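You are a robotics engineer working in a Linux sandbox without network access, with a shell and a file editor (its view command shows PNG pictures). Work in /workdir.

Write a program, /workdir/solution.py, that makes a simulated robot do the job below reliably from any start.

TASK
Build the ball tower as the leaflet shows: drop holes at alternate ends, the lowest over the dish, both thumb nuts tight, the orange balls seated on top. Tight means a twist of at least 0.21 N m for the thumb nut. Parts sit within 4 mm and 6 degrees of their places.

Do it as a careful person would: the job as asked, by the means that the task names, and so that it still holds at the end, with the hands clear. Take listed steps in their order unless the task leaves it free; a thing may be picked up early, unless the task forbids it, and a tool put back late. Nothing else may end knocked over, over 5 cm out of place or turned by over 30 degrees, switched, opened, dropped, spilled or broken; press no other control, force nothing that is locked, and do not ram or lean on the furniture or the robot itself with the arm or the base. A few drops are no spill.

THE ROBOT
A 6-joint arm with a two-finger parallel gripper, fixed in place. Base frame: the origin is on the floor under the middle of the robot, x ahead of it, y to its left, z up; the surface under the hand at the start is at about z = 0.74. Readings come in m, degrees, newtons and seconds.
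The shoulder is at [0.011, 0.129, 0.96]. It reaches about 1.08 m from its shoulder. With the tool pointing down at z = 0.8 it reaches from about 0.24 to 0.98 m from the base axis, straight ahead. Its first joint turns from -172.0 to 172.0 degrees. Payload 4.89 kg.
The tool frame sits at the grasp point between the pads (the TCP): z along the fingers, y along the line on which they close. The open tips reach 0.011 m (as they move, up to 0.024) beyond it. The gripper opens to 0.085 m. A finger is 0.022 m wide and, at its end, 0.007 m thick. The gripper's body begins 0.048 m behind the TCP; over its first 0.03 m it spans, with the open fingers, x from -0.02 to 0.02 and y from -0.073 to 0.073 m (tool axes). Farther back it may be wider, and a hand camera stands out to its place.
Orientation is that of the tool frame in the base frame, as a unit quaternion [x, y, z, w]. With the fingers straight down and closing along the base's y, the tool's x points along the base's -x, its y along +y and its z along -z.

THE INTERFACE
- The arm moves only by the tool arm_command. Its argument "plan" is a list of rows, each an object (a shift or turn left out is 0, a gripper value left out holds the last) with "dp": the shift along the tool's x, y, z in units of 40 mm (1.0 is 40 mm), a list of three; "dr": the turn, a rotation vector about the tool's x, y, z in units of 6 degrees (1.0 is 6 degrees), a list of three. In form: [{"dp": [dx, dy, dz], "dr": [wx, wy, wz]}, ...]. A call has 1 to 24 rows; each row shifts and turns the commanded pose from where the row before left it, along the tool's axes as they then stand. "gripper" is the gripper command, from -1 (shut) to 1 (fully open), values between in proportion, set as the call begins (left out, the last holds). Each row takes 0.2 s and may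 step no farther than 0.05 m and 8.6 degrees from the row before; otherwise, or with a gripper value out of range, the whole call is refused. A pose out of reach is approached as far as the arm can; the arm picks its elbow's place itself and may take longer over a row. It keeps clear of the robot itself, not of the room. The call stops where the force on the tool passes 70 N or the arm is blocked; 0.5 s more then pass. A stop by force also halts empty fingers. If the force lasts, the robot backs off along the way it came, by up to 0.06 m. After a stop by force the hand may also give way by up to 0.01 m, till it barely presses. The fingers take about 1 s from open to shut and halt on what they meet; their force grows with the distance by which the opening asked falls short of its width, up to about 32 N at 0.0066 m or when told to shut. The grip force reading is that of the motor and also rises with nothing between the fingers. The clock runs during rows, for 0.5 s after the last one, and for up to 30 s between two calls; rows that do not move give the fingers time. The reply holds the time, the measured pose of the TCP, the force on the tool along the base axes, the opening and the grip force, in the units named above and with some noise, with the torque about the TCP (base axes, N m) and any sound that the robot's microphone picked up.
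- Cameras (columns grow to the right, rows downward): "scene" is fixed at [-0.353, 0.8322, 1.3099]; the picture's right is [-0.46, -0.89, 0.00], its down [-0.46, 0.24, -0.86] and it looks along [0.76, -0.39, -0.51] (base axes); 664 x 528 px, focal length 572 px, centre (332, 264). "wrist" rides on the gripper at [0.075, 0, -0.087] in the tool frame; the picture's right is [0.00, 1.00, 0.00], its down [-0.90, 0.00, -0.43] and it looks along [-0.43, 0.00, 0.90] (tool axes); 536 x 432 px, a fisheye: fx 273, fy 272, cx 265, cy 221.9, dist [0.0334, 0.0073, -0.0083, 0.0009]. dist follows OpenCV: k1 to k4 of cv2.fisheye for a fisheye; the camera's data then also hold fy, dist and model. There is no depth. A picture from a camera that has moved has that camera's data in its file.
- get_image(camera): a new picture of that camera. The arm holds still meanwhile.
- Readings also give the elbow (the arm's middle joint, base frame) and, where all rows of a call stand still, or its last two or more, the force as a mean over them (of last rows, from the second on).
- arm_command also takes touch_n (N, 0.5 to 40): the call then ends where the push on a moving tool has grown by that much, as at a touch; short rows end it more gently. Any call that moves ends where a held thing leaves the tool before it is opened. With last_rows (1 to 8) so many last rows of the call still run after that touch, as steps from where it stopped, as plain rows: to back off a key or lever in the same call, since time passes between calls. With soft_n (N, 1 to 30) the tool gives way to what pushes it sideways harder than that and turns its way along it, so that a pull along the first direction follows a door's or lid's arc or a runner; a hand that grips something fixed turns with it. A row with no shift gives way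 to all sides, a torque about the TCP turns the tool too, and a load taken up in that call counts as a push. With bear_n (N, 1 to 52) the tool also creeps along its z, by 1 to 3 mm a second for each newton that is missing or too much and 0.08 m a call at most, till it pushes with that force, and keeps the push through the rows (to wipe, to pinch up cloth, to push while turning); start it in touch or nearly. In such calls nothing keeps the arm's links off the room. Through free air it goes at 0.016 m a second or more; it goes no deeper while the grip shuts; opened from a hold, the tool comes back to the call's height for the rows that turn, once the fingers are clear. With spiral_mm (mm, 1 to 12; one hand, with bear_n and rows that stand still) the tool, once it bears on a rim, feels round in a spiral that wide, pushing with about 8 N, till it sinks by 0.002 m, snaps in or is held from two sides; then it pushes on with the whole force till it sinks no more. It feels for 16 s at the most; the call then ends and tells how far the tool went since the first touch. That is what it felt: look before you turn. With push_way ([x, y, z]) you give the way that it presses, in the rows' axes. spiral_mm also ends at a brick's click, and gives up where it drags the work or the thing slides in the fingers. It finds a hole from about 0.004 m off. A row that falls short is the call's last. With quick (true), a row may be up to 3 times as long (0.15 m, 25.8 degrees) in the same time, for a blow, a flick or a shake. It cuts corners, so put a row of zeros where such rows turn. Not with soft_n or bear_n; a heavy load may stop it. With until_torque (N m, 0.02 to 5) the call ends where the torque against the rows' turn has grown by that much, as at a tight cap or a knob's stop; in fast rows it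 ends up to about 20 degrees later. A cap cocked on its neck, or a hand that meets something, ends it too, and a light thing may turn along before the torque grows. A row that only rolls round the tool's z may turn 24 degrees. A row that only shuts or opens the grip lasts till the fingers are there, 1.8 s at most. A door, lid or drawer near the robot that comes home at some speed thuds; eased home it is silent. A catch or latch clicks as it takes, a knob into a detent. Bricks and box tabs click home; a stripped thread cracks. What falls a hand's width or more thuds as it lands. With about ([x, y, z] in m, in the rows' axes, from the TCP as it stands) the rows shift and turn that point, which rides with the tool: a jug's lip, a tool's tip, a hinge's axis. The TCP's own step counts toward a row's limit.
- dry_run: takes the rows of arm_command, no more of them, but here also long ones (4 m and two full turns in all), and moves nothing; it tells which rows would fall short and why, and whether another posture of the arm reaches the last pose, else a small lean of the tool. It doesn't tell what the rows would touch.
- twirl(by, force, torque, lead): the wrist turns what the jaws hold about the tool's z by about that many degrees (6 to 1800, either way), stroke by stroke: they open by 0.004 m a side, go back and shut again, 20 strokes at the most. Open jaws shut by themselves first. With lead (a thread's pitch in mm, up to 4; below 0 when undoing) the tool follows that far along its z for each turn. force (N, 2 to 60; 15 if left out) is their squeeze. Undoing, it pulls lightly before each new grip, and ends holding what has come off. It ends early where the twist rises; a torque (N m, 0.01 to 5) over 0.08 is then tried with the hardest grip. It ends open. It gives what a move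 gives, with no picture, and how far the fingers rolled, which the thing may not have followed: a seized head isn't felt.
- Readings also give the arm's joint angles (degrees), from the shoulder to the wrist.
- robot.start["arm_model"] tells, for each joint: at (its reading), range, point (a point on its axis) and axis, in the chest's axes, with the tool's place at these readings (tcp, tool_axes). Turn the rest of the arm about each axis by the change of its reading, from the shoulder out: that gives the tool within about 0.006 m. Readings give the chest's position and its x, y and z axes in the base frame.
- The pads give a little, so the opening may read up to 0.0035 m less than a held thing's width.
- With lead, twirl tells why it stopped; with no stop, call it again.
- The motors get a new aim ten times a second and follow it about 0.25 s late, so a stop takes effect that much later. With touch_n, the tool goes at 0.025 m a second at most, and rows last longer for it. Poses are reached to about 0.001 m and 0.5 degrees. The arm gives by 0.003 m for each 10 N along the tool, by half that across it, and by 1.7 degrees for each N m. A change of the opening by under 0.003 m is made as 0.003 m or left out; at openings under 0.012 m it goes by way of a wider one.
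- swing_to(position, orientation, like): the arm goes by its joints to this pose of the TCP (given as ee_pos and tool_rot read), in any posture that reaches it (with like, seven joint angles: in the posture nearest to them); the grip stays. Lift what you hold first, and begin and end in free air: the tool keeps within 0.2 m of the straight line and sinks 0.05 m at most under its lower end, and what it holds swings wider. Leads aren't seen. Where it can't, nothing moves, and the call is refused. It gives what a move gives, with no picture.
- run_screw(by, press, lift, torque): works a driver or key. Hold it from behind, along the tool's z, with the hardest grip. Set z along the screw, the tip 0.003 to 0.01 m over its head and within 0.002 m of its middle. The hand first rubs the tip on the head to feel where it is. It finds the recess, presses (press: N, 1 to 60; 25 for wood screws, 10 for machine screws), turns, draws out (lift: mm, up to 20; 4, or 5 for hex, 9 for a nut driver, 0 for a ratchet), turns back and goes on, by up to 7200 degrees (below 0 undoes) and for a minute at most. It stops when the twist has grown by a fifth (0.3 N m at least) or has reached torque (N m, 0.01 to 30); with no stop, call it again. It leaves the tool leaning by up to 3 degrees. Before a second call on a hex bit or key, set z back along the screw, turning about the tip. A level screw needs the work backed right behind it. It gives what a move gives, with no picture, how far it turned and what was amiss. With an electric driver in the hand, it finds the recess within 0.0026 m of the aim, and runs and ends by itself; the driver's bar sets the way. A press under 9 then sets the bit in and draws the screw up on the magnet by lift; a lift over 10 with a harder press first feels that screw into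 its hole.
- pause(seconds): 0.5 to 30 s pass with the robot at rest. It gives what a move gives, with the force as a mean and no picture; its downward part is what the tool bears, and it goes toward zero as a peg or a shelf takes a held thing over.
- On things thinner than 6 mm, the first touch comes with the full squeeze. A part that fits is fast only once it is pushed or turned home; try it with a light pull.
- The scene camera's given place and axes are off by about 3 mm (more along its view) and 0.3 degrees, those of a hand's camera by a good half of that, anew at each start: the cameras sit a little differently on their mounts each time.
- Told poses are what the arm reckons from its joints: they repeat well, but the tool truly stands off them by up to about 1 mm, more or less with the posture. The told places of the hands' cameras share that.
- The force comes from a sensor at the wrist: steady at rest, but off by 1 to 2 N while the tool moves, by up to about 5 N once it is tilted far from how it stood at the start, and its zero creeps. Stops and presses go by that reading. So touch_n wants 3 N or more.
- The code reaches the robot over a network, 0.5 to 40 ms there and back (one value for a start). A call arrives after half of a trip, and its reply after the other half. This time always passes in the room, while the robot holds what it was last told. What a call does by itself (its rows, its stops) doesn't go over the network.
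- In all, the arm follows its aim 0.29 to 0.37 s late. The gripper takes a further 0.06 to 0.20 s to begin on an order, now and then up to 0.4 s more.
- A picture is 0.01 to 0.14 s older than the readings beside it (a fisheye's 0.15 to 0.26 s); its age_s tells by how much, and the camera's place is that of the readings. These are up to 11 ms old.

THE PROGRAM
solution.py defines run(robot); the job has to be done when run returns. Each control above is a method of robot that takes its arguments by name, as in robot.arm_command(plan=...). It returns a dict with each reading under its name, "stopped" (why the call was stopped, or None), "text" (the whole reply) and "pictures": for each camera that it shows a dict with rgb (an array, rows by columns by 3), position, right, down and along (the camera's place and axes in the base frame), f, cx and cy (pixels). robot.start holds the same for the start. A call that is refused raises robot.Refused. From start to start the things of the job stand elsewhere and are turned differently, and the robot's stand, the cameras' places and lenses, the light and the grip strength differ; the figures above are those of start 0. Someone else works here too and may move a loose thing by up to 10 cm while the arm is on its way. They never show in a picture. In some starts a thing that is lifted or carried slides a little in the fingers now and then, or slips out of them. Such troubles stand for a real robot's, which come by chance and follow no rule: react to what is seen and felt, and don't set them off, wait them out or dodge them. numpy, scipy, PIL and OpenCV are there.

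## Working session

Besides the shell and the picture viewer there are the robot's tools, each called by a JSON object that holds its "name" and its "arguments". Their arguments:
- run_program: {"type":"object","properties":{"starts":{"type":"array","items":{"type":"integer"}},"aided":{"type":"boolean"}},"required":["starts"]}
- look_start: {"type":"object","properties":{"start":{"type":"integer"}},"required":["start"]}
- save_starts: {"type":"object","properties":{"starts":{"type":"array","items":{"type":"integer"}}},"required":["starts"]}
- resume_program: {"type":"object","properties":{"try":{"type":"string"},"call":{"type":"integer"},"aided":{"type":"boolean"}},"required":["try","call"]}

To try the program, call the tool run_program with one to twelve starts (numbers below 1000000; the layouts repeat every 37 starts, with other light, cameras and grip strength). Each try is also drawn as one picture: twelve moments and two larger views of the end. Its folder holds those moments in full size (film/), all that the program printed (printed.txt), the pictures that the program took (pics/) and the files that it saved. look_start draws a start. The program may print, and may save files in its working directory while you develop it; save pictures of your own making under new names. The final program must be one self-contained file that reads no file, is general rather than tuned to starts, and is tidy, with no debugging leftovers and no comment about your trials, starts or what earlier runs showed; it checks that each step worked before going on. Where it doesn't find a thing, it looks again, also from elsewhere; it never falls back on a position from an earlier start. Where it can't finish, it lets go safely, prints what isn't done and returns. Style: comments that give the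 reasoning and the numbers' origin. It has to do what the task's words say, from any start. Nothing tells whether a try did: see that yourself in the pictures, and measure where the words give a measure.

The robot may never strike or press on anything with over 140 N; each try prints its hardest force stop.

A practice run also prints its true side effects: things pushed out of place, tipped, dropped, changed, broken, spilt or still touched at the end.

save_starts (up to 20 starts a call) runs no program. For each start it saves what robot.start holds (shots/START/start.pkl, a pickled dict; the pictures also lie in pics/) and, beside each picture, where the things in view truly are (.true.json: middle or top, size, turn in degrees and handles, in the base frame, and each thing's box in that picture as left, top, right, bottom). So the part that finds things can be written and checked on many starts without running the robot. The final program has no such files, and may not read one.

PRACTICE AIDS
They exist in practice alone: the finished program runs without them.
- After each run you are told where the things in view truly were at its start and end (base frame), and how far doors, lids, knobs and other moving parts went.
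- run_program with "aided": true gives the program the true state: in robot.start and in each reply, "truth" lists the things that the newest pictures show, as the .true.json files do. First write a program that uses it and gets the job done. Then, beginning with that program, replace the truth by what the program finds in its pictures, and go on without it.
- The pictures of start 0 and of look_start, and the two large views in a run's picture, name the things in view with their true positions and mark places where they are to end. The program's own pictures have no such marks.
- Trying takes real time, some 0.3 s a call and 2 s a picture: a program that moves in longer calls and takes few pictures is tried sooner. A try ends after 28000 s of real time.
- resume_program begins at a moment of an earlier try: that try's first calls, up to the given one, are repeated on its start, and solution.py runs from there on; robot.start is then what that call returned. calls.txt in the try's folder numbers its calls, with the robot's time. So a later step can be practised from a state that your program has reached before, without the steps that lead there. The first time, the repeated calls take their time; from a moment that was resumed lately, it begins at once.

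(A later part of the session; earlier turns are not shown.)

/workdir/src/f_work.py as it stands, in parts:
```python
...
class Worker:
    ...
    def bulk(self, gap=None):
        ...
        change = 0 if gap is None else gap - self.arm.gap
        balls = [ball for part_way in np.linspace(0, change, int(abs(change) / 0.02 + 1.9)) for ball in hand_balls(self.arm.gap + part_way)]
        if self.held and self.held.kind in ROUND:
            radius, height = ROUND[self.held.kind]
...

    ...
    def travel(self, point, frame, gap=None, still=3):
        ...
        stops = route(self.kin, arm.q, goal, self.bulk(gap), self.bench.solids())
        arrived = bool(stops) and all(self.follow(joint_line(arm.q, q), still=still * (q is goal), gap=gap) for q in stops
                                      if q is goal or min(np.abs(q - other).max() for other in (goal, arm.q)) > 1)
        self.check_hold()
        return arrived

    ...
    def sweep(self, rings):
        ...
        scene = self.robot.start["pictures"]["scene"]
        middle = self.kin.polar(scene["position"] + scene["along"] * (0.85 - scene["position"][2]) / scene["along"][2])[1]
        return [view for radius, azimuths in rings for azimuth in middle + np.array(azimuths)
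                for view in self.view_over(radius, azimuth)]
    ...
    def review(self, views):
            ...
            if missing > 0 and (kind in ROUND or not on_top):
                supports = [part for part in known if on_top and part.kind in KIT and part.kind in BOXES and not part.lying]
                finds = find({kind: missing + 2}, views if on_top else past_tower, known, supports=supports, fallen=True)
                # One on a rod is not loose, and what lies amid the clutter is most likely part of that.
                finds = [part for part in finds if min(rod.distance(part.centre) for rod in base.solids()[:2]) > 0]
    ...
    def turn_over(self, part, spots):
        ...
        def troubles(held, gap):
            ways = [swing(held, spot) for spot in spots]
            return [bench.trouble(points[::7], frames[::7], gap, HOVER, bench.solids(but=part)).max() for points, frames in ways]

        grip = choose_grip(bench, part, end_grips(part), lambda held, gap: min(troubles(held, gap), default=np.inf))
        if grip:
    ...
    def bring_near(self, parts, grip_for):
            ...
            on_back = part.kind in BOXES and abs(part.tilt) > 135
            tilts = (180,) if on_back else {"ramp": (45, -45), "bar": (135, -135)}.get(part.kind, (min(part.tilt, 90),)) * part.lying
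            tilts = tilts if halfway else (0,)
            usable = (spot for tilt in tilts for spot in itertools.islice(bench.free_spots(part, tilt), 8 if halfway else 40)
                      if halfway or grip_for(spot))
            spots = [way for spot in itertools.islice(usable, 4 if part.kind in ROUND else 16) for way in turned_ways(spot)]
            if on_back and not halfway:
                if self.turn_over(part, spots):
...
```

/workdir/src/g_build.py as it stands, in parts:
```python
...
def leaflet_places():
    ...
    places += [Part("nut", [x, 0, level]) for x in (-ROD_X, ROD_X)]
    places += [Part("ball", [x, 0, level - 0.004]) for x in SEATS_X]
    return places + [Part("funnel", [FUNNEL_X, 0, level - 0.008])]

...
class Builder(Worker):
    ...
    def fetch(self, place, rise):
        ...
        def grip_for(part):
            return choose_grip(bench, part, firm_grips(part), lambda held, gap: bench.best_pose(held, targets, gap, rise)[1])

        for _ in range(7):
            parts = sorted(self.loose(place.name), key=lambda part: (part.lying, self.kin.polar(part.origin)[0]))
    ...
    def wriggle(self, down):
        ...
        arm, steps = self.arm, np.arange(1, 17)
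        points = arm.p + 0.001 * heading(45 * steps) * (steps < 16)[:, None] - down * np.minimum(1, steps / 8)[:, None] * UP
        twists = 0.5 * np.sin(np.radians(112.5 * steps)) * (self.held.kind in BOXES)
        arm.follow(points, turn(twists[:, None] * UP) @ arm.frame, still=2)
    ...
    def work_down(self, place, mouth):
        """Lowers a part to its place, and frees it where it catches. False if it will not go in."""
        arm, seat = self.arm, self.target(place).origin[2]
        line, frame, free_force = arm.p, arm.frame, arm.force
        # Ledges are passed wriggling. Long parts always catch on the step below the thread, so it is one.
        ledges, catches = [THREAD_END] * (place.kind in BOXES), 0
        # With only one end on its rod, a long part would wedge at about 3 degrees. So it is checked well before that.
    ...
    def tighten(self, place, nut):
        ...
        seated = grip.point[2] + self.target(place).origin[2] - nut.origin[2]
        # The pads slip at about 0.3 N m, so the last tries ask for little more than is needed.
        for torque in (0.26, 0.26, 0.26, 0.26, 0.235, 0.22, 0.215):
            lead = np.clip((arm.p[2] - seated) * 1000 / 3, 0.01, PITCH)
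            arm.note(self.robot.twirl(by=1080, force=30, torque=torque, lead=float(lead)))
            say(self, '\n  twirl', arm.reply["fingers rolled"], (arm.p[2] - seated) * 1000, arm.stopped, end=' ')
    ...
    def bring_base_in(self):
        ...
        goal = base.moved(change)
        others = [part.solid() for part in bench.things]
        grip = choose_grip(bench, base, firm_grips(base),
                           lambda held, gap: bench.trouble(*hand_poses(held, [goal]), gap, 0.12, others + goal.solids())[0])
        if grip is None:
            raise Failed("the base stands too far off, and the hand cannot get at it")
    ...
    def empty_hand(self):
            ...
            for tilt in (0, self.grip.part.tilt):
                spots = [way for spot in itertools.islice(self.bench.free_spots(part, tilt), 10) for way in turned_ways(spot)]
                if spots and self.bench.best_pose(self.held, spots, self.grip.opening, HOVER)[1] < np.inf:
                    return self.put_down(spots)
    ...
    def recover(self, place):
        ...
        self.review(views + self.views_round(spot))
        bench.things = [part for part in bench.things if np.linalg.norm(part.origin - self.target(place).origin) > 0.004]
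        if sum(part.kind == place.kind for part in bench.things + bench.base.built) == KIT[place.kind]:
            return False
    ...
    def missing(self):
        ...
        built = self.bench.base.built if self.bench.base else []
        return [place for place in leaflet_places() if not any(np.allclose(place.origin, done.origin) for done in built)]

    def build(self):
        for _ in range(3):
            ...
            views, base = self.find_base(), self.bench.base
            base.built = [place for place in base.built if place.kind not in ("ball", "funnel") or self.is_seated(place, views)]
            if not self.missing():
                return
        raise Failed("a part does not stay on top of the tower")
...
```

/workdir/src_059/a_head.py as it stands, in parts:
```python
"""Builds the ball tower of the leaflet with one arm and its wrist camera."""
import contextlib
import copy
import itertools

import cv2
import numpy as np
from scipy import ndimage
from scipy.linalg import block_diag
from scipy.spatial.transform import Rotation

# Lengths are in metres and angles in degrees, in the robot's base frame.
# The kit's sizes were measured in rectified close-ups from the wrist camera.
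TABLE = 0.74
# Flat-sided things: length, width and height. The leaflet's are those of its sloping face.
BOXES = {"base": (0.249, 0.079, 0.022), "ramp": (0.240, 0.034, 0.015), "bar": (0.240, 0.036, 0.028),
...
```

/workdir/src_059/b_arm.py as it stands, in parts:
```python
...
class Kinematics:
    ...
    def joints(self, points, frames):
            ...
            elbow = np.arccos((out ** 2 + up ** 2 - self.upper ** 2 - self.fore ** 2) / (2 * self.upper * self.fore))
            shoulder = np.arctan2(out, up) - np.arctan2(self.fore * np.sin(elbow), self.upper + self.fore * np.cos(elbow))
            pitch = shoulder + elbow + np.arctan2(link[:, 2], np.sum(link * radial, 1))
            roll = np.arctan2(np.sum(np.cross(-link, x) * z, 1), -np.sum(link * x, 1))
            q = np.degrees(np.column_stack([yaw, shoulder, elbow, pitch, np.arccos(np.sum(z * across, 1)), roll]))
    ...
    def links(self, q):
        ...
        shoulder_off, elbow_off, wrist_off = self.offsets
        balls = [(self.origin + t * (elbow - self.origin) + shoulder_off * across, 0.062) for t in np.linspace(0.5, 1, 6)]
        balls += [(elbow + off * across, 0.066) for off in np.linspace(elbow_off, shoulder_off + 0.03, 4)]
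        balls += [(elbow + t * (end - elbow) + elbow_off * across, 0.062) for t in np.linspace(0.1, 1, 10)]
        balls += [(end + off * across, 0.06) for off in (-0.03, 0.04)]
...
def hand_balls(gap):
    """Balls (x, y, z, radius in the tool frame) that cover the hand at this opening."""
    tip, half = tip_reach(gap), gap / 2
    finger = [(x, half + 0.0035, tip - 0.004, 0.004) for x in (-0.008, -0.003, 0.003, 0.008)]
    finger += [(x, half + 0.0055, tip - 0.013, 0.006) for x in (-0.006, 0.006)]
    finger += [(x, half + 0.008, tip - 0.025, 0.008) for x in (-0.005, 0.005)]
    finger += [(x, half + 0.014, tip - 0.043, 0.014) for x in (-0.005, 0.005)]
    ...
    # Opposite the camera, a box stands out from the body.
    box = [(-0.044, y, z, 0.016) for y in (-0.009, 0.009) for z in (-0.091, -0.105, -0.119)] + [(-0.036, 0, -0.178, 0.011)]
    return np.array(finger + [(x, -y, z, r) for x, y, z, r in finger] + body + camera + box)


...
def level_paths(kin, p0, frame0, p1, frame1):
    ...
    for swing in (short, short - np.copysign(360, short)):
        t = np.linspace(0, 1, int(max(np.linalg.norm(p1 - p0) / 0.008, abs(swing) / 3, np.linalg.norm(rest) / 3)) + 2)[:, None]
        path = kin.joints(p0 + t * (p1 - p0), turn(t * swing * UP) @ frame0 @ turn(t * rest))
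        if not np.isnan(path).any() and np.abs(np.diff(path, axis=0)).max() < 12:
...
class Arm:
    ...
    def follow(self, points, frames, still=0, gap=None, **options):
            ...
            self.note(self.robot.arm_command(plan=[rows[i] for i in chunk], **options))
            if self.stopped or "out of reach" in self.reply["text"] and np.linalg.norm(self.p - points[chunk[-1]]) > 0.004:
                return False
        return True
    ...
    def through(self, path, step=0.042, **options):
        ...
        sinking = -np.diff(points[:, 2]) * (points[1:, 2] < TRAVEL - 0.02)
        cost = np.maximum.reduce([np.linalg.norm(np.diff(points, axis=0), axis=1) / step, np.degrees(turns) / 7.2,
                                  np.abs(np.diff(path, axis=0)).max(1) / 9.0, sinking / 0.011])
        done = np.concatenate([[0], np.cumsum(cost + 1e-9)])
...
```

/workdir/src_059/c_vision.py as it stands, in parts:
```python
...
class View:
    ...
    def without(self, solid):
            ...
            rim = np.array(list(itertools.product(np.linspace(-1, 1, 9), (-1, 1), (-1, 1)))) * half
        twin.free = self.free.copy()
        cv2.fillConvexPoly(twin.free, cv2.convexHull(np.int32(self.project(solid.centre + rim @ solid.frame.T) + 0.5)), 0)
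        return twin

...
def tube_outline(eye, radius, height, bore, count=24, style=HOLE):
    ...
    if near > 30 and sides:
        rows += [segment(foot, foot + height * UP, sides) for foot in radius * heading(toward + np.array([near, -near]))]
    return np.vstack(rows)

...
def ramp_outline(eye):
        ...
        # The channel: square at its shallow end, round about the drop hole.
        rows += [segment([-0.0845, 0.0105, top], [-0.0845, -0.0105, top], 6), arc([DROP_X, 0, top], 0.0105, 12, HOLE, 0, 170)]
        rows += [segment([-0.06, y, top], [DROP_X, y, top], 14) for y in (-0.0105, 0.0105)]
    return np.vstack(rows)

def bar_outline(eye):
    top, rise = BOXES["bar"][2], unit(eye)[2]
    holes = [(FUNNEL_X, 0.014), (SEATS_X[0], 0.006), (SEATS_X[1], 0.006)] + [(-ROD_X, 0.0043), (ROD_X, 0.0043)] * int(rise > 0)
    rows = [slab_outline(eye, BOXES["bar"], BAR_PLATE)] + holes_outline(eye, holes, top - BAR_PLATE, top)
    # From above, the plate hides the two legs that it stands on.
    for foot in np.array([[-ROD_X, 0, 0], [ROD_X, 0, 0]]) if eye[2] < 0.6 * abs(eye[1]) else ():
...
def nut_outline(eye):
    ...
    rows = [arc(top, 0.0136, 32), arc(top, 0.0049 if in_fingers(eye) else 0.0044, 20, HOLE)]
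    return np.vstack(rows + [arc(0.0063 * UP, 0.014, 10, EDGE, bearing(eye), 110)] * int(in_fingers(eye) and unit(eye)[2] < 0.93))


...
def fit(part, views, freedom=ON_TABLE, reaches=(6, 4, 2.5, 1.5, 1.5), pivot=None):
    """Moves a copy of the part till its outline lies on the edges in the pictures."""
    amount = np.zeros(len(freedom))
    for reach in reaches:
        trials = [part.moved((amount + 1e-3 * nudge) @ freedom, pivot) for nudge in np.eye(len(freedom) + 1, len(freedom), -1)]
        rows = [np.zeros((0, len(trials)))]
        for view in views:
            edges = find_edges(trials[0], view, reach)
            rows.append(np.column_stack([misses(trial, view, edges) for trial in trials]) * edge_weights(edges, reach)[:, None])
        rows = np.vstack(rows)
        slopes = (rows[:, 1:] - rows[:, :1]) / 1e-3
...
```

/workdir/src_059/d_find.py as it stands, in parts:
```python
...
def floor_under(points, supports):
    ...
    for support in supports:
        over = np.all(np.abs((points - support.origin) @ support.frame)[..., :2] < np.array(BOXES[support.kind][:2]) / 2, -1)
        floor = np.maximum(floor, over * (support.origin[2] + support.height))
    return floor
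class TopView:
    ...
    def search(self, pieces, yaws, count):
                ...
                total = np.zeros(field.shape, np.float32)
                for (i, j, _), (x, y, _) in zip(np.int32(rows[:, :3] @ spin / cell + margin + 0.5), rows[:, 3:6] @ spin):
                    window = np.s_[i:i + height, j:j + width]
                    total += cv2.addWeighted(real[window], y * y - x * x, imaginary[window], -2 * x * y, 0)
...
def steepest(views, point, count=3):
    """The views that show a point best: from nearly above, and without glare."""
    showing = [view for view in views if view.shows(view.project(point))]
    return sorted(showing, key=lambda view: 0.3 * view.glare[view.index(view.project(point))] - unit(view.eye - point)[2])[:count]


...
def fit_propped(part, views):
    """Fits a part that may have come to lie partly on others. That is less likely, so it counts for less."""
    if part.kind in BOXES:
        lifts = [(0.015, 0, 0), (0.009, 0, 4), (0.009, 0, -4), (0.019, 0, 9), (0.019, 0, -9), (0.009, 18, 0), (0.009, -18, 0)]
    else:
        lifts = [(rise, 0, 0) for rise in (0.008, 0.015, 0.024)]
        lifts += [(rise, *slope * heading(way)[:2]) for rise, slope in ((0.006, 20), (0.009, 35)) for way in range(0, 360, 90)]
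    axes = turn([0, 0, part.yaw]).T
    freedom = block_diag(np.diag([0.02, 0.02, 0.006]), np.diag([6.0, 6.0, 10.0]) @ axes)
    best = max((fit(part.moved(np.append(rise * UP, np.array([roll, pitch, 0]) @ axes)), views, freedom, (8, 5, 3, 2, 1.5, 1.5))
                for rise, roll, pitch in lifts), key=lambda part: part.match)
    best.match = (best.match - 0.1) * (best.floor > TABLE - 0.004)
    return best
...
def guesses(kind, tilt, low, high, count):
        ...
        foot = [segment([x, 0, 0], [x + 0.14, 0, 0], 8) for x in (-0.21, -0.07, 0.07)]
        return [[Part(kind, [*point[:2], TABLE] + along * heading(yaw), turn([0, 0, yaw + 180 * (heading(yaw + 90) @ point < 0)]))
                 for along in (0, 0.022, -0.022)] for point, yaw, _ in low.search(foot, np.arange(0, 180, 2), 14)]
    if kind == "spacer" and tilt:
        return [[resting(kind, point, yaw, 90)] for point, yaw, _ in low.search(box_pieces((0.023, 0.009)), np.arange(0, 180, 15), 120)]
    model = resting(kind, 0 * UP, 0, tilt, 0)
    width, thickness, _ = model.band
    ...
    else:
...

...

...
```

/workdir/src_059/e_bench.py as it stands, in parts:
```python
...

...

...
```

```bash
cd /workdir && cat src/[a-z]_*.py | grep -v '^ *say(self' > /tmp/before.py && python3 - <<'E'
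from sub import sub
sub('src/a_head.py',
('''"""Builds the ball tower of the leaflet with one arm and its wrist camera."""
''','''"""Builds the ball tower of the leaflet with one arm and its wrist camera.

The order is the leaflet's: the dish onto its ring; four times two spacers and a ramp, with the
drop holes at alternate ends and the lowest over the dish; the top bar; the two thumb nuts; and
last the balls and the funnel.

There is no depth picture, so each thing is found by fitting its outline, which is known, to the
edges in the wrist camera's pictures. Each part is looked at before it is taken, in the fingers,
beside the tower, and in its place. A check that fails raises a Mishap: the hand gets clear and
empty, the bench is looked at anew, and the step is tried again.

A "match" is the share of an outline that lies on clear edges. A part in plain view reaches 0.6 to
0.9 and bare table about 0.1; the limits in between are the lower, the paler or shinier the part.
"""
'''))
sub('src/b_arm.py',
('''            shoulder = np.arctan2(out, up) - np.arctan2(self.fore * np.sin(elbow), self.upper + self.fore * np.cos(elbow))
''','''            shoulder = np.arctan2(out, up) - np.arctan2(self.fore * np.sin(elbow),
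                                                        self.upper + self.fore * np.cos(elbow))
'''),
('''        balls = [(self.origin + t * (elbow - self.origin) + shoulder_off * across, 0.062) for t in np.linspace(0.5, 1, 6)]
''','''        balls = [(self.origin + t * (elbow - self.origin) + shoulder_off * across, 0.062)
                 for t in np.linspace(0.5, 1, 6)]
'''),
('''    box = [(-0.044, y, z, 0.016) for y in (-0.009, 0.009) for z in (-0.091, -0.105, -0.119)] + [(-0.036, 0, -0.178, 0.011)]
''','''    box = [(-0.044, y, z, 0.016) for y in (-0.009, 0.009) for z in (-0.091, -0.105, -0.119)]
    box += [(-0.036, 0, -0.178, 0.011)]
'''),
('''    """Balls (x, y, z, radius in the tool frame) that cover the hand at this opening."""
''','''    """Balls (x, y, z, radius in the tool frame) that cover the hand at this opening.

    The fingers' sizes are the ones given; the body's are read off the scene camera's picture.
    """
'''),
('''        t = np.linspace(0, 1, int(max(np.linalg.norm(p1 - p0) / 0.008, abs(swing) / 3, np.linalg.norm(rest) / 3)) + 2)[:, None]
''','''        count = int(max(np.linalg.norm(p1 - p0) / 0.008, abs(swing) / 3, np.linalg.norm(rest) / 3)) + 2
        t = np.linspace(0, 1, count)[:, None]
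'''),
('''            if self.stopped or "out of reach" in self.reply["text"] and np.linalg.norm(self.p - points[chunk[-1]]) > 0.004:
''','''            fell_short = "out of reach" in self.reply["text"] and np.linalg.norm(self.p - points[chunk[-1]]) > 0.004
            if self.stopped or fell_short:
'''),
('''        cost = np.maximum.reduce([np.linalg.norm(np.diff(points, axis=0), axis=1) / step, np.degrees(turns) / 7.2,
''','''        # The other limits keep a row well under the 0.05 m and 8.6 degrees that it may have.
        cost = np.maximum.reduce([np.linalg.norm(np.diff(points, axis=0), axis=1) / step, np.degrees(turns) / 7.2,
'''))
sub('src/c_vision.py',
('''        twin.free = self.free.copy()
        cv2.fillConvexPoly(twin.free, cv2.convexHull(np.int32(self.project(solid.centre + rim @ solid.frame.T) + 0.5)), 0)
''','''        pixels = self.project(solid.centre + rim @ solid.frame.T)
        twin.free = cv2.fillConvexPoly(self.free.copy(), cv2.convexHull(np.int32(pixels + 0.5)), 0)
'''),
('''        rows += [segment(foot, foot + height * UP, sides) for foot in radius * heading(toward + np.array([near, -near]))]
''','''        feet = radius * heading(toward + np.array([near, -near]))
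        rows += [segment(foot, foot + height * UP, sides) for foot in feet]
'''),
('''        rows += [segment([-0.0845, 0.0105, top], [-0.0845, -0.0105, top], 6), arc([DROP_X, 0, top], 0.0105, 12, HOLE, 0, 170)]
''','''        rows += [segment([-0.0845, 0.0105, top], [-0.0845, -0.0105, top], 6),
                 arc([DROP_X, 0, top], 0.0105, 12, HOLE, 0, 170)]
'''),
('''    holes = [(FUNNEL_X, 0.014), (SEATS_X[0], 0.006), (SEATS_X[1], 0.006)] + [(-ROD_X, 0.0043), (ROD_X, 0.0043)] * int(rise > 0)
''','''    holes = [(FUNNEL_X, 0.014), (SEATS_X[0], 0.006), (SEATS_X[1], 0.006)]
    holes += [(-ROD_X, 0.0043), (ROD_X, 0.0043)] * int(rise > 0)
'''),
('''    return np.vstack(rows + [arc(0.0063 * UP, 0.014, 10, EDGE, bearing(eye), 110)] * int(in_fingers(eye) and unit(eye)[2] < 0.93))
''','''    if in_fingers(eye) and unit(eye)[2] < 0.93:
        rows.append(arc(0.0063 * UP, 0.014, 10, EDGE, bearing(eye), 110))
    return np.vstack(rows)
'''),
('''        trials = [part.moved((amount + 1e-3 * nudge) @ freedom, pivot) for nudge in np.eye(len(freedom) + 1, len(freedom), -1)]
''','''        nudges = 1e-3 * np.eye(len(freedom) + 1, len(freedom), -1)
        trials = [part.moved((amount + nudge) @ freedom, pivot) for nudge in nudges]
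'''),
('''            rows.append(np.column_stack([misses(trial, view, edges) for trial in trials]) * edge_weights(edges, reach)[:, None])
''','''            weights = edge_weights(edges, reach)[:, None]
            rows.append(np.column_stack([misses(trial, view, edges) for trial in trials]) * weights)
'''),
('''    """Moves a copy of the part till its outline lies on the edges in the pictures."""
''','''    """Moves a copy of the part till its outline lies on the edges in the pictures.

    Each round looks for edges within fewer pixels, and takes one least-squares step.
    """
'''))
sub('src/d_find.py',
('''        over = np.all(np.abs((points - support.origin) @ support.frame)[..., :2] < np.array(BOXES[support.kind][:2]) / 2, -1)
''','''        half = np.array(BOXES[support.kind][:2]) / 2
        over = np.all(np.abs((points - support.origin) @ support.frame)[..., :2] < half, -1)
'''),
('''                for (i, j, _), (x, y, _) in zip(np.int32(rows[:, :3] @ spin / cell + margin + 0.5), rows[:, 3:6] @ spin):
''','''                cells, ways = np.int32(rows[:, :3] @ spin / cell + margin + 0.5), rows[:, 3:6] @ spin
                for (i, j, _), (x, y, _) in zip(cells, ways):
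'''),
('''    showing = [view for view in views if view.shows(view.project(point))]
    return sorted(showing, key=lambda view: 0.3 * view.glare[view.index(view.project(point))] - unit(view.eye - point)[2])[:count]
''','''    def fault(view):
        return 0.3 * view.glare[view.index(view.project(point))] - unit(view.eye - point)[2]

    return sorted((view for view in views if view.shows(view.project(point))), key=fault)[:count]
'''),
('''    if part.kind in BOXES:
        lifts = [(0.015, 0, 0), (0.009, 0, 4), (0.009, 0, -4), (0.019, 0, 9), (0.019, 0, -9), (0.009, 18, 0), (0.009, -18, 0)]
''','''    # Rise, roll and pitch, as the heights of the kit's other parts would give them.
    if part.kind in BOXES:
        lifts = [(0.015, 0, 0), (0.009, 0, 4), (0.009, 0, -4), (0.019, 0, 9), (0.019, 0, -9),
                 (0.009, 18, 0), (0.009, -18, 0)]
'''),
('''        lifts += [(rise, *slope * heading(way)[:2]) for rise, slope in ((0.006, 20), (0.009, 35)) for way in range(0, 360, 90)]
''','''        lifts += [(rise, *slope * heading(way)[:2])
                  for rise, slope in ((0.006, 20), (0.009, 35)) for way in range(0, 360, 90)]
'''),
('''    best = max((fit(part.moved(np.append(rise * UP, np.array([roll, pitch, 0]) @ axes)), views, freedom, (8, 5, 3, 2, 1.5, 1.5))
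                for rise, roll, pitch in lifts), key=lambda part: part.match)
''','''    poses = [part.moved(np.append(rise * UP, np.array([roll, pitch, 0]) @ axes)) for rise, roll, pitch in lifts]
    best = best_first(fit(pose, views, freedom, (8, 5, 3, 2, 1.5, 1.5)) for pose in poses)[0]
'''),
('''        return [[Part(kind, [*point[:2], TABLE] + along * heading(yaw), turn([0, 0, yaw + 180 * (heading(yaw + 90) @ point < 0)]))
                 for along in (0, 0.022, -0.022)] for point, yaw, _ in low.search(foot, np.arange(0, 180, 2), 14)]
''','''        # It faces the robot.
        return [[Part(kind, [*point[:2], TABLE] + along * heading(yaw),
                      turn([0, 0, yaw + 180 * (heading(yaw + 90) @ point < 0)]))
                 for along in (0, 0.022, -0.022)] for point, yaw, _ in low.search(foot, np.arange(0, 180, 2), 14)]
'''),
('''        return [[resting(kind, point, yaw, 90)] for point, yaw, _ in low.search(box_pieces((0.023, 0.009)), np.arange(0, 180, 15), 120)]
''','''        gleams = low.search(box_pieces((0.023, 0.009)), np.arange(0, 180, 15), 120)
        return [[resting(kind, point, yaw, 90)] for point, yaw, _ in gleams]
'''),
('''        return [[resting(kind, point + aside * heading(yaw + 90), yaw + flip, tilt) for flip in (0, 180) for aside in (0, 0.007, -0.007)]
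''','''        return [[resting(kind, point + aside * heading(yaw + 90), yaw + flip, tilt)
                 for flip in (0, 180) for aside in (0, 0.007, -0.007)]
'''),
('''        pieces, yaws = [third[::3] for third in np.array_split(rows[np.argsort(bearing(rows.T))], 3)], np.arange(0, 360, 20)
''','''        pieces = [third[::3] for third in np.array_split(rows[np.argsort(bearing(rows.T))], 3)]
        yaws = np.arange(0, 360, 20)
'''),
('''    for kind in sorted(wanted, key=["leaflet", "base", "board", "ramp", "bar", "funnel", "dish", "nut", "ball", "spacer"].index):
''','''    # Big things come first, so that their holes and corners are not taken for small ones.
    order = ["leaflet", "base", "board", "ramp", "bar", "funnel", "dish", "nut", "ball", "spacer"]
    for kind in sorted(wanted, key=order.index):
'''),
('''            places = [list(map(set_down, poses)) for tilt in tilts if missing for poses in guesses(kind, tilt, low, high, missing)]
''','''            places = [list(map(set_down, poses))
                      for tilt in tilts if missing for poses in guesses(kind, tilt, low, high, missing)]
'''),
('''                fitted = best_first(fitted + [fit_propped(part, seen_in(part)) for part in fitted[:4] if part.match < 0.65])
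''','''                propped = [fit_propped(part, seen_in(part)) for part in fitted[:4] if part.match < 0.65]
                fitted = best_first(fitted + propped)
'''),
('''                if missing and part.match > (0.35 if fallen else 0.52) and looks_right(part, seen_in(part), white) and not taken(part):
''','''                if (missing and part.match > (0.35 if fallen else 0.52)
                        and looks_right(part, seen_in(part), white) and not taken(part)):
'''),
('''    rough = [fitted(tower.moved(np.array([*(point - tower.origin + along * heading(yaw) + aside * heading(yaw + 90))[:2],
                                          0, 0, 0, wrap(2 * (yaw - tower.yaw)) / 2])), (8, 4, 2))
             for point, yaw, _ in TopView(views, TABLE + tower.stack).search(sides, np.arange(0, 180, 2), 5)
             for along in np.linspace(-0.05, 0.05, 9) for aside in (0, 0.006, -0.006)]
''','''    places = [(point + along * heading(yaw) + aside * heading(yaw + 90), wrap(2 * (yaw - tower.yaw)) / 2)
              for point, yaw, _ in TopView(views, TABLE + tower.stack).search(sides, np.arange(0, 180, 2), 5)
              for along in np.linspace(-0.05, 0.05, 9) for aside in (0, 0.006, -0.006)]
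    rough = [fitted(tower.moved(np.array([*(point - tower.origin)[:2], 0, 0, 0, spin])), (8, 4, 2))
             for point, spin in places]
'''))
sub('src/e_bench.py',
('''        blocked = ndimage.binary_opening((np.abs(top.edges) > 0.7) | (saturation > 0.14) | (value > 1.5) | (value < 0.3))
''','''        marked = (np.abs(top.edges) > 0.7) | (saturation > 0.14) | (value > 1.5) | (value < 0.3)
        blocked = ndimage.binary_opening(marked)
'''),
('''        leaflets = sorted((part for part in self.things if part.kind == "leaflet"), key=lambda part: np.linalg.norm(part.origin - self.base.origin))
        ends = [part.at(x * (part.kind in BOXES), 0, 0) for part in [self.base] + self.things for x in (-0.09, 0.09) if part not in leaflets[1:]]
''','''        leaflets = sorted((part for part in self.things if part.kind == "leaflet"),
                          key=lambda part: np.linalg.norm(part.origin - self.base.origin))
        ends = [part.at(x * (part.kind in BOXES), 0, 0)
                for part in [self.base] + self.things for x in (-0.09, 0.09) if part not in leaflets[1:]]
'''),
('''        """Copies of a part that rest on bare table, no two alike; first those that are roomy, handy and near the part."""
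''','''        """Copies of a part that rest on bare table, no two alike; first those that are roomy, handy and near."""
'''),
('''    return [Grip(end, end.at(0, 0, (end.band[2] + 0.003 * part.rolled) * part.lying), hand_frame(azimuth, lean), width, bite,
                 width + play, abs(abs(lean + change / 13) - change / 2) / 15 + (play < 0.01))
''','''    return [Grip(end, end.at(0, 0, (end.band[2] + 0.003 * part.rolled) * part.lying), hand_frame(azimuth, lean),
                 width, bite, width + play, abs(abs(lean + change / 13) - change / 2) / 15 + (play < 0.01))
'''),
('''        grips += [Grip(part, middle + offset * heading(azimuth), hand_frame(azimuth, lean), min(part.height, part.band[0]), 0.0015,
                       round(np.ptp(along) + 0.01, 3), 4 + askew / 10 + abs(offset) / 0.005 + abs(lean) / 20)
''','''        width, opening = min(part.height, part.band[0]), round(np.ptp(along) + 0.01, 3)
        grips += [Grip(part, middle + offset * heading(azimuth), hand_frame(azimuth, lean), width, 0.0015, opening,
                       4 + askew / 10 + abs(offset) / 0.005 + abs(lean) / 20)
'''),
('''            """Adds grips at these places along the part, on a piece of its cross-section, along one of that piece's axes."""
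''','''            """Adds grips at these places along the part, on a piece of its cross-section, along an axis of that."""
'''),
('''                past = corner - (grip.point + tip_reach(span) * frame[:, 2] - part.at(x, *middle)) @ up + 0.008 * abs(frame[2, 0])
                grip.cost = abs(lean) / 20 + abs(side) / 6 + abs(x) / 0.04 + max(0, 0.006 - past) / 0.001 + 10 * (1 - across[axis] + rolls)
''','''                tips = grip.point + tip_reach(span) * frame[:, 2]
                past = corner - (tips - part.at(x, *middle)) @ up + 0.008 * abs(frame[2, 0])
                grip.cost = (abs(lean) / 20 + abs(side) / 6 + abs(x) / 0.04 + max(0, 0.006 - past) / 0.001
                             + 10 * (1 - across[axis] + rolls))
'''),
('''            # One on its side is taken by its upper edge, so that the lower finger clears the table when it is tipped over.
''','''            # One on its side is taken by its upper edge, so that the lower finger clears the table when it is tipped.
'''),
('''        # Where the upper finger cannot get past, it goes into the ramp's channel or the bar's big hole, and the two take the wall.
''','''        # Where the upper finger cannot get past, it goes into the ramp's channel or the bar's big hole,
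        # and the two take the wall.
'''),
('''    """The least troublesome grip, counting what place_cost makes of it; None if none will do."""
''','''    """The least troublesome grip, counting what place_cost makes of it; None if none will do.

    Costs only rank the choices. One unit is about 12 degrees of lean, or 4 mm of room for the hand.
    """
'''))
sub('src/f_work.py',
('''        balls = [ball for part_way in np.linspace(0, change, int(abs(change) / 0.02 + 1.9)) for ball in hand_balls(self.arm.gap + part_way)]
''','''        gaps = self.arm.gap + np.linspace(0, change, int(abs(change) / 0.02 + 1.9))
        balls = [ball for opening in gaps for ball in hand_balls(opening)]
'''),
('''        arrived = bool(stops) and all(self.follow(joint_line(arm.q, q), still=still * (q is goal), gap=gap) for q in stops
                                      if q is goal or min(np.abs(q - other).max() for other in (goal, arm.q)) > 1)
''','''        arrived = bool(stops) and all(
            self.follow(joint_line(arm.q, q), still=still * (q is goal), gap=gap)
            for q in stops if q is goal or min(np.abs(q - other).max() for other in (goal, arm.q)) > 1)
'''),
('''        middle = self.kin.polar(scene["position"] + scene["along"] * (0.85 - scene["position"][2]) / scene["along"][2])[1]
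''','''        aim = scene["position"] + scene["along"] * (0.85 - scene["position"][2]) / scene["along"][2]
        middle = self.kin.polar(aim)[1]
'''),
('''                supports = [part for part in known if on_top and part.kind in KIT and part.kind in BOXES and not part.lying]
                finds = find({kind: missing + 2}, views if on_top else past_tower, known, supports=supports, fallen=True)
''','''                flat = [part for part in known if on_top and part.kind in KIT and part.kind in BOXES and not part.lying]
                finds = find({kind: missing + 2}, views if on_top else past_tower, known, supports=flat, fallen=True)
'''),
('''            ways = [swing(held, spot) for spot in spots]
            return [bench.trouble(points[::7], frames[::7], gap, HOVER, bench.solids(but=part)).max() for points, frames in ways]
''','''            return [bench.trouble(points[::7], frames[::7], gap, HOVER, bench.solids(but=part)).max()
                    for points, frames in (swing(held, spot) for spot in spots)]
'''),
('''            tilts = (180,) if on_back else {"ramp": (45, -45), "bar": (135, -135)}.get(part.kind, (min(part.tilt, 90),)) * part.lying
            tilts = tilts if halfway else (0,)
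            usable = (spot for tilt in tilts for spot in itertools.islice(bench.free_spots(part, tilt), 8 if halfway else 40)
                      if halfway or grip_for(spot))
            spots = [way for spot in itertools.islice(usable, 4 if part.kind in ROUND else 16) for way in turned_ways(spot)]
''','''            tipped = {"ramp": (45, -45), "bar": (135, -135)}.get(part.kind, (min(part.tilt, 90),)) * part.lying
            tilts = (0,) if not halfway else (180,) if on_back else tipped
            free = (spot for tilt in tilts
                    for spot in itertools.islice(bench.free_spots(part, tilt), 8 if halfway else 40))
            usable = (spot for spot in free if halfway or grip_for(spot))
            spots = [way for spot in itertools.islice(usable, 4 if part.kind in ROUND else 16)
                     for way in turned_ways(spot)]
'''))
sub('src/g_build.py',
('''            return choose_grip(bench, part, firm_grips(part), lambda held, gap: bench.best_pose(held, targets, gap, rise)[1])
''','''            return choose_grip(bench, part, firm_grips(part),
                               lambda held, gap: bench.best_pose(held, targets, gap, rise)[1])
'''),
('''        points = arm.p + 0.001 * heading(45 * steps) * (steps < 16)[:, None] - down * np.minimum(1, steps / 8)[:, None] * UP
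''','''        # Two circles of 1 mm, with twists of 0.5 degrees: the least steps that the arm makes.
        circles = 0.001 * heading(45 * steps) * (steps < 16)[:, None]
        points = arm.p + circles - down * np.minimum(1, steps / 8)[:, None] * UP
'''),
('''        others = [part.solid() for part in bench.things]
        grip = choose_grip(bench, base, firm_grips(base),
                           lambda held, gap: bench.trouble(*hand_poses(held, [goal]), gap, 0.12, others + goal.solids())[0])
''','''        solids = [part.solid() for part in bench.things] + goal.solids()
        grip = choose_grip(bench, base, firm_grips(base),
                           lambda held, gap: bench.trouble(*hand_poses(held, [goal]), gap, 0.12, solids)[0])
'''),
('''                spots = [way for spot in itertools.islice(self.bench.free_spots(part, tilt), 10) for way in turned_ways(spot)]
''','''                free = itertools.islice(self.bench.free_spots(part, tilt), 10)
                spots = [way for spot in free for way in turned_ways(spot)]
'''),
('''        bench.things = [part for part in bench.things if np.linalg.norm(part.origin - self.target(place).origin) > 0.004]
''','''        seat = self.target(place).origin
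        bench.things = [part for part in bench.things if np.linalg.norm(part.origin - seat) > 0.004]
'''),
('''        return [place for place in leaflet_places() if not any(np.allclose(place.origin, done.origin) for done in built)]
''','''        return [place for place in leaflet_places()
                if not any(np.allclose(place.origin, done.origin) for done in built)]
'''),
('''            base.built = [place for place in base.built if place.kind not in ("ball", "funnel") or self.is_seated(place, views)]
''','''            base.built = [place for place in base.built
                          if place.kind not in ("ball", "funnel") or self.is_seated(place, views)]
'''),
('''        # The pads slip at about 0.3 N m, so the last tries ask for little more than is needed.
''','''        # Tight is 0.21 N m. The pads slip at about 0.3 N m, so the last tries ask for little more than is needed.
'''),
('''            lead = np.clip((arm.p[2] - seated) * 1000 / 3, 0.01, PITCH)
''','''            # The hand follows the thread down, in these three turns no farther than the nut's seat.
            lead = np.clip((arm.p[2] - seated) * 1000 / 3, 0.01, PITCH)
'''),
('''        """Lowers a part to its place, and frees it where it catches. False if it will not go in."""
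''','''        """Lowers a part to its place, and frees it where it catches. False if it will not go in.

        The force reading is off by up to 2 N while the tool moves, so 4 N and more count as a catch.
        """
'''),
('''    places += [Part("ball", [x, 0, level - 0.004]) for x in SEATS_X]
''','''    # The balls sink into their seats, and the funnel's spout goes through the bar's plate.
    places += [Part("ball", [x, 0, level - 0.004]) for x in SEATS_X]
'''))
E
for f in src/*.py; do awk -v f=$f 'length>120 && $0 !~ /^ *say\(self/ {print f":"NR": "$0}' $f; done; ./final.sh; ./build.sh t/dev.py t/e9.py; cat t/r1.py; cat mock.py
```

```text
2274 solution.py
"""regression: the survey's last find on all saved surveys"""
import sys,time,os; sys.path.insert(0,'/workdir')
from off import *
def data(key):
    if isinstance(key,int): V,F=survey_data(key); return V,[p for p in F if p.kind=='base'][0],key
    n=int(re.search(r'survey.*v(\d+)',open(f'runs/{key}/printed.txt').read()).group(1))+1
    V=[runview(key,i) for i in range(n)]; last=runview(key,n)
    for v in V: v.mount=last.mount
    return V,last.base,int(key.split('start')[1])
import re
def keys(): return sorted(allsurveys())+[f.split('/')[1] for f in sorted(glob.glob('runs/0[4-9]*/printed.txt')) if re.search(r'^survey.*v\d+',open(f).read(),re.M) and os.path.exists(f.replace('printed.txt','view020.pkl'))]
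if __name__=='__main__':
    K=keys()[int(sys.argv[1])::2] if sys.argv[1] in '01' else [int(a) if a.isdigit() else a for a in sys.argv[1:]]
    for key in K:
        V,base,s=data(key); t=time.time(); W={**KIT,'base':0,'leaflet':2,'board':1}; F=find(W,V,[base])
        miss={k:n-sum(p.kind==k for p in F) for k,n in W.items() if n!=sum(p.kind==k for p in F)}
        rep=report(s,F).split(); print(key,'%.0fs'%(time.time()-t),miss or '',*[r for r in rep if '?' in r and 'bal' not in r or '!' in r or int(re.search(r'\d+',r).group())<60],end=' | ',flush=True)
"""Planning only: an ideal robot and ideal eyes, on saved surveys."""
import sys,time,off,bt
from off import *
class Refused(Exception): pass
class Fake:
    Refused=Refused
    def __init__(s,st):
        s.start=st; s.kin=Kinematics(st); s.p=np.array(st['ee_pos']); s.F=Rotation.from_quat(st['tool_rot']).as_matrix(); s.gap=.085; s.t=0; s.w=None; s.worst=(1,1); s.n=0; s.q=None; s.notes=[]
    def reply(s,stopped=None):
        q=s.q if s.q is not None else s.kin.joints(s.p,s.F)[0]; s.n+=1
        return {'text':'','ee_pos':s.p.copy(),'tool_rot':Rotation.from_matrix(s.F).as_quat(),'joint angles':np.insert(q,2,0),'finger_gap':max(s.gap,s.w.grip.width) if s.w.grip else s.gap,'stopped':stopped,'contact_force':[0,0,0],'torque':[0,0,0],'time_s':s.t,'fingers rolled':1080,'grasp_force':0}
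    def arm_command(s,plan,gripper=None,**k):
        if gripper is not None: s.gap=(gripper+1)/2*.085
        Q=[]
        for r in plan:
            dp=np.array(r.get('dp',[0,0,0]))*.04; dr=np.array(r.get('dr',[0,0,0]))*6
            if np.linalg.norm(dp)>.05 or np.linalg.norm(dr)>8.6: s.notes.append('REFUSED')
            s.p=s.p+s.F@dp; s.F=s.F@turn(dr); s.t+=.2; q=s.kin.joints(s.p,s.F)[0]
            if np.isnan(q[0]): s.notes.append('short@'+s.w.now)
            else: s.q=q; Q.append(q)
        s.t+=.5
        if Q:
            h,a=clearance(s.kin,np.array(Q),hand_balls(max(s.gap,s.w.grip.width if s.w.grip else 0)),s.w.bench.base.solids()[:2]+[p.solid() for p in s.w.bench.things if p.kind=='leaflet'])
            if min(h.min(),a.min())<.002: s.notes.append('near %.0f/%.0f@%s'%(h.min()*1000,a.min()*1000,s.w.now))
        return s.reply()
    def twirl(s,**k): s.t+=150; s.p=s.p-.007*UP; return s.reply('the torque asked for')
class V:
    def without(s,p): return s
    glare=None
def same(part,*a,**k):
    r=part.moved(np.zeros(6)); r.match=1; return r
def play(s,verbose=False):
    Vs,F=survey_data(s); st=pickle.load(open(f'shots/{s%37}/start.pkl','rb')); r=Fake(st); w=Builder(r); r.w=w; r.low=[]; w.now='start'
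    w.bench.base=Tower([p for p in F if p.kind=='base'][0]); w.bench.things=[p for p in F if p.kind!='base']; w.bench.note_clutter(Vs)
    def look():
        v=V(); v.tcp,v.frame=w.arm.p,w.arm.frame; return v
    w.look=look; w.find_base=lambda: w.views_of_base(); keep=bt.fit,bt.refit,bt.find; bt.fit=bt.refit=same; bt.find=lambda *a,**k:[]
    def say(w,*a,**k):
        if a[0]=='low': r.low.append(a[1:])
        if a[0] in('base','\nMISHAP'): r.notes.append(' '.join(map(str,a)))
    bt.say=say
    take=w.take; add=w.add
    def t(part,grip):
        z=grip.frame[:,2]; lean=np.degrees(np.arcsin(grip.frame[2,0])); side=np.degrees(np.arcsin(grip.frame[2,1]))
        if verbose or abs(lean)>20 or abs(side)>1 or part.lying: r.notes.append('%s%s(%.0f,%.0f%s)'%(part.name[:4],'L'*int(part.lying),lean,side,'W'*int(grip.width<.01)))
        take(part,grip)
    def a(place): w.now=place.name[:4]; add(place)
    pd=w.put_down
    def p(*a): r.notes.append('down'); pd(*a)
    w.take,w.add,w.put_down=t,a,p; t0=time.time(); w.arm.line([*w.arm.p[:2],TRAVEL])
    try: w.build(); res='ok'
    except Failed as e: res='FAILED '+str(e)
    finally: bt.fit,bt.refit,bt.find=keep
    notes=[n for i,n in enumerate(r.notes) if n not in r.notes[max(0,i-1):i]]
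    print(s,'L%d'%(s%37),res,'%.0fs cpu%.0f'%(r.t,time.time()-t0),'low %d mean %d rest %d max %d'%(len(r.low),*np.mean(r.low,0),np.max(r.low,0)[1]),*notes,flush=True); return w
if __name__=='__main__':
    for s in (map(int,sys.argv[1:]) if sys.argv[1:] else sorted(allsurveys(),key=lambda s:s%37)): play(s)
python3.13: No module named pyflakes
```

```bash
cd /workdir && python3 - <<'E'
from sub import sub
sub('src/b_arm.py',("    The fingers' sizes are the ones given; the body's are read off the scene camera's picture.\n","    The fingers' size and the camera's place are as given; the rest is from pictures of the hand.\n"))
sub('src/e_bench.py',("One unit is about 12 degrees of lean, or 4 mm of room for the hand.","One unit is 12 degrees of lean, or a hand that passes 4 mm from a thing."))
E
./build.sh t/dev.py t/e9.py; cat t/b1.py; cat off.py | head -60
(OMP_NUM_THREADS=1 timeout 560 python3 mock.py 0 38 39 40 41 5 43 44 8 9 47 48 12 13 51 52 16 54 > /tmp/m1.txt 2>&1 &) ; OMP_NUM_THREADS=1 timeout 560 python3 mock.py 55 56 57 58 59 60 61 62 63 64 65 66 30 68 69 70 71 72 73 > /tmp/m2.txt 2>&1; cut -c1-170 /tmp/m1.txt /tmp/m2.txt
```

```text
import sys,pickle,glob; sys.path.insert(0,'/workdir')
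from off import *
def bench(run,i):
    s=int(run.split('start')[1]); st=pickle.load(open('shots/%d/start.pkl'%(s%37),'rb')); kin=Kinematics(st)
    v=runview(run,i); b=Bench(kin); b.base=v.base; b.things=v.things
    b.map=TopView.__new__(TopView); b.map.supports=(); b.map.corner,b.map.cell,b.map.height,b.room_map,b.table_spots=pickle.load(open('runs/%s/map.pkl'%run,'rb'))
    return b,kin,v
import pickle,glob
from bt import *
from tab2 import things
from mont import mont
np.set_printoptions(precision=2,suppress=True,linewidth=200)
KIND={'tow':'base','cat':'dish','met':'spacer','red':'ramp','yel':'ramp','gre':'ramp','blu':'ramp','top':'bar','ora':'ball'}
def truth_parts(s):
    out=[]
    for t in things(s%37):
        k=KIND[t['name'][:3]]; c=np.array(t['centre'])
        if t['tilt']>45: continue
        z=TABLE if t['foot_top_z'][0]<0.743 else t['foot_top_z'][0]
        out.append(Part(k,[c[0],c[1],z],turn([0,0,t['yaw']]),t['name'].split()[0] if k=='ramp' else k))
    return out
def loadviews(s,run='008'):
    log,t=pickle.load(open(f'runs/{run}_start{s}/log.pkl','rb')); mount=Mount(); V=[]
    for tag,pic,p,F,gap in log:
        v=View(pic,p,gap,mount); v.tag=tag; V.append(v)
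    return V,mount,t
def draw(view,parts,k=3,box=None,mask=False):
    im=view.data['rgb'][:,:,::-1].copy()
    if mask: im[view.free==0]=im[view.free==0]//2+np.array([90,0,60],np.uint8)
    im=cv2.resize(im,None,fx=k,fy=k,interpolation=cv2.INTER_CUBIC)
    for p in parts:
        rows=p.outline((view.eye-p.origin)@p.frame)
        for u in view.project(p.at(rows[:,:3])): cv2.circle(im,tuple(np.int32((u+.5)*k*8-4)),8,(255,255,0),-1,cv2.LINE_AA,3)
    if box is not None:
        c=(view.project(np.array(box[0]))+.5)*k; im=cv2.getRectSubPix(im,(box[1],box[2]),(float(c[0]),float(c[1])))
    return im
def near_views(part,V,maxang=40):
    out=[]
    for v in V:
        d=v.eye-part.origin
        if np.degrees(np.arctan2(np.hypot(*d[:2]),d[2]))<maxang and v.shows(v.project(part.origin)): out.append(v)
    return out
def calviews(s,tags='sb'):
    V,mount,_=loadviews(s); mount.set(pickle.load(open('/tmp/mounts.pkl','rb'))[s])
    return [v for v in V if v.tag in tags]
def fitdims(make,x0,items,scale,reaches=(4,2.5,2,1.5,1.5,1.5,1.5)):
    """make(x)-> outline fn; items: (part, views); parts refit on the table"""
    x=np.array(x0,float); parts=[Part('tmp',p.origin,p.frame) for p,_ in items]; n=len(x)
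    for reach in reaches:
        N=np.eye(n+3*len(parts))*.3; R=np.zeros(len(N)); ms=[]
        for i,(p,(_,W)) in enumerate(zip(parts,items)):
            idx=np.r_[:n,n+3*i:n+3*i+3]
            for v in W:
                def px(xx,pp):
                    return v.project(pp.at(make(xx)((v.eye-p.origin)@p.frame)[:,:3]))
                OUTLINES['tmp']=make(x); rows=make(x)((v.eye-p.origin)@p.frame)
                e=find_edges(p,v,reach)
                if not len(e[0]): continue
                sel=[np.argmin(np.linalg.norm(rows[:,:3]-q,axis=1)) for q in e[0]]
                p0=px(x,p); cols=[px(x+1e-3*scale*d,p) for d in np.eye(n)]+[px(x,p.moved(1e-3*w)) for w in ON_TABLE]
                if any(c.shape!=p0.shape for c in cols): continue
                w=edge_weights(e,reach); J=np.column_stack([np.sum((c-p0)[sel]*e[1],1)/1e-3 for c in cols])*w[:,None]; r=np.sum((p0[sel]-e[2])*e[1],1)*w
                N[np.ix_(idx,idx)]+=J.T@J; R[idx]+=J.T@r
        d=-np.linalg.solve(N,R); x+=d[:n]*scale; parts=[p.moved(d[n+3*i:n+3*i+3]@ON_TABLE) for i,p in enumerate(parts)]
    OUTLINES['tmp']=make(x)
    return x,parts,np.array([match(p,W) for p,(_,W) in zip(parts,items)])
def surveys():
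0 L0 ok 1093s cpu16 low 15 mean 195 rest 121 max 190 spacL(45,0) down
38 L1 ok 1121s cpu16 low 20 mean 234 rest 122 max 188 bar(0,-18) down
39 L2 ok 1083s cpu10 low 20 mean 179 rest 160 max 287 down ball(32,0)
40 L3 ok 1129s cpu14 low 17 mean 225 rest 129 max 180 nut(30,0) down
41 L4 ok 1145s cpu16 low 19 mean 243 rest 123 max 227 bar(9,24W) down nut(52,0) down
5 L5 ok 1101s cpu19 low 20 mean 176 rest 118 max 172 yell(0,21W) down spacL(-38,0) down bar(24,0)
43 L6 ok 1141s cpu17 low 21 mean 198 rest 126 max 239 red(0,9) down
44 L7 ok 1103s cpu12 low 18 mean 211 rest 144 max 216 spacL(45,0) down
8 L8 ok 1154s cpu19 low 22 mean 214 rest 135 max 260 spacL(45,0) down bar(17,30W) down nut(-26,0) down
9 L9 ok 1153s cpu24 low 20 mean 206 rest 117 max 223 red(0,-27W) down spacL(-38,0) down bar(-10,6) down
47 L10 ok 1098s cpu16 low 17 mean 218 rest 143 max 221 bar(0,9W) down
48 L11 ok 1154s cpu19 low 18 mean 210 rest 135 max 238 yell(9,24W) down spacL(-32,0) down
12 L12 ok 1174s cpu18 low 17 mean 275 rest 112 max 170 base [-43.62  -5.77  -0.     0.     0.     0.  ] 0.007711630617800357 0.8621657297749402 base 0.0 [0. 0. 0.] bar(0,
13 L13 ok 1079s cpu14 low 20 mean 196 rest 126 max 241 down
51 L14 ok 1096s cpu15 low 20 mean 182 rest 134 max 216 down
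52 L15 ok 1121s cpu16 low 19 mean 210 rest 119 max 189 bar(19,15W) down nut(30,0) down
16 L16 ok 1232s cpu23 low 20 mean 217 rest 104 max 172 base [-33.54 -28.48  -0.     0.     0.     0.  ] 0.02312759754704398 0.8564813093940951 base 0.0 [0. 0. 0.] spacL(-
54 L17 ok 1100s cpu15 low 20 mean 192 rest 134 max 238 nut(30,0) down
55 L18 ok 1096s cpu14 low 19 mean 220 rest 138 max 207 down
56 L19 ok 1059s cpu13 low 12 mean 145 rest 190 max 314 down
57 L20 ok 1102s cpu14 low 19 mean 208 rest 126 max 238 dish(-24,0) bar(-32,0) down
58 L21 ok 1152s cpu18 low 19 mean 192 rest 127 max 215 spac(24,0) bar(-19,18) down
59 L22 ok 1137s cpu19 low 20 mean 208 rest 120 max 192 yell(-10,9W) down nut(45,0) down
60 L23 ok 1183s cpu21 low 19 mean 194 rest 138 max 241 yell(0,9W) down bar(24,36W) down funn(-48,0)
61 L24 ok 1078s cpu17 low 16 mean 238 rest 153 max 200 red(-20,-3) down gree(32,0)
62 L25 ok 1092s cpu14 low 14 mean 206 rest 145 max 233 spac(-32,0) down
63 L26 ok 1142s cpu22 low 22 mean 205 rest 110 max 175 yell(0,15W) down spacL(-38,0) down nut(30,0) down
64 L27 ok 1169s cpu23 low 15 mean 339 rest 126 max 237 yell(-10,9) down blue(-32,0) bar(38,-15) down
65 L28 ok 1138s cpu21 low 17 mean 220 rest 133 max 266 yell(0,9W) down spacL(52,0) down
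66 L29 ok 1111s cpu16 low 21 mean 213 rest 121 max 192 down
30 L30 ok 1114s cpu17 low 19 mean 202 rest 128 max 198 yell(0,24W) down
68 L31 ok 1056s cpu11 low 14 mean 197 rest 156 max 226 bar(24,0)
69 L32 ok 1087s cpu15 low 17 mean 241 rest 126 max 245 bar(10,12W) down
70 L33 ok 1099s cpu13 low 19 mean 240 rest 129 max 179 bar(24,0) down
71 L34 ok 1147s cpu19 low 15 mean 221 rest 142 max 247 blue(-8,33W) down bar(40,0) down
72 L35 ok 1090s cpu14 low 16 mean 235 rest 132 max 210 down
73 L36 ok 1104s cpu16 low 19 mean 216 rest 123 max 183 bar(-32,0) down
```

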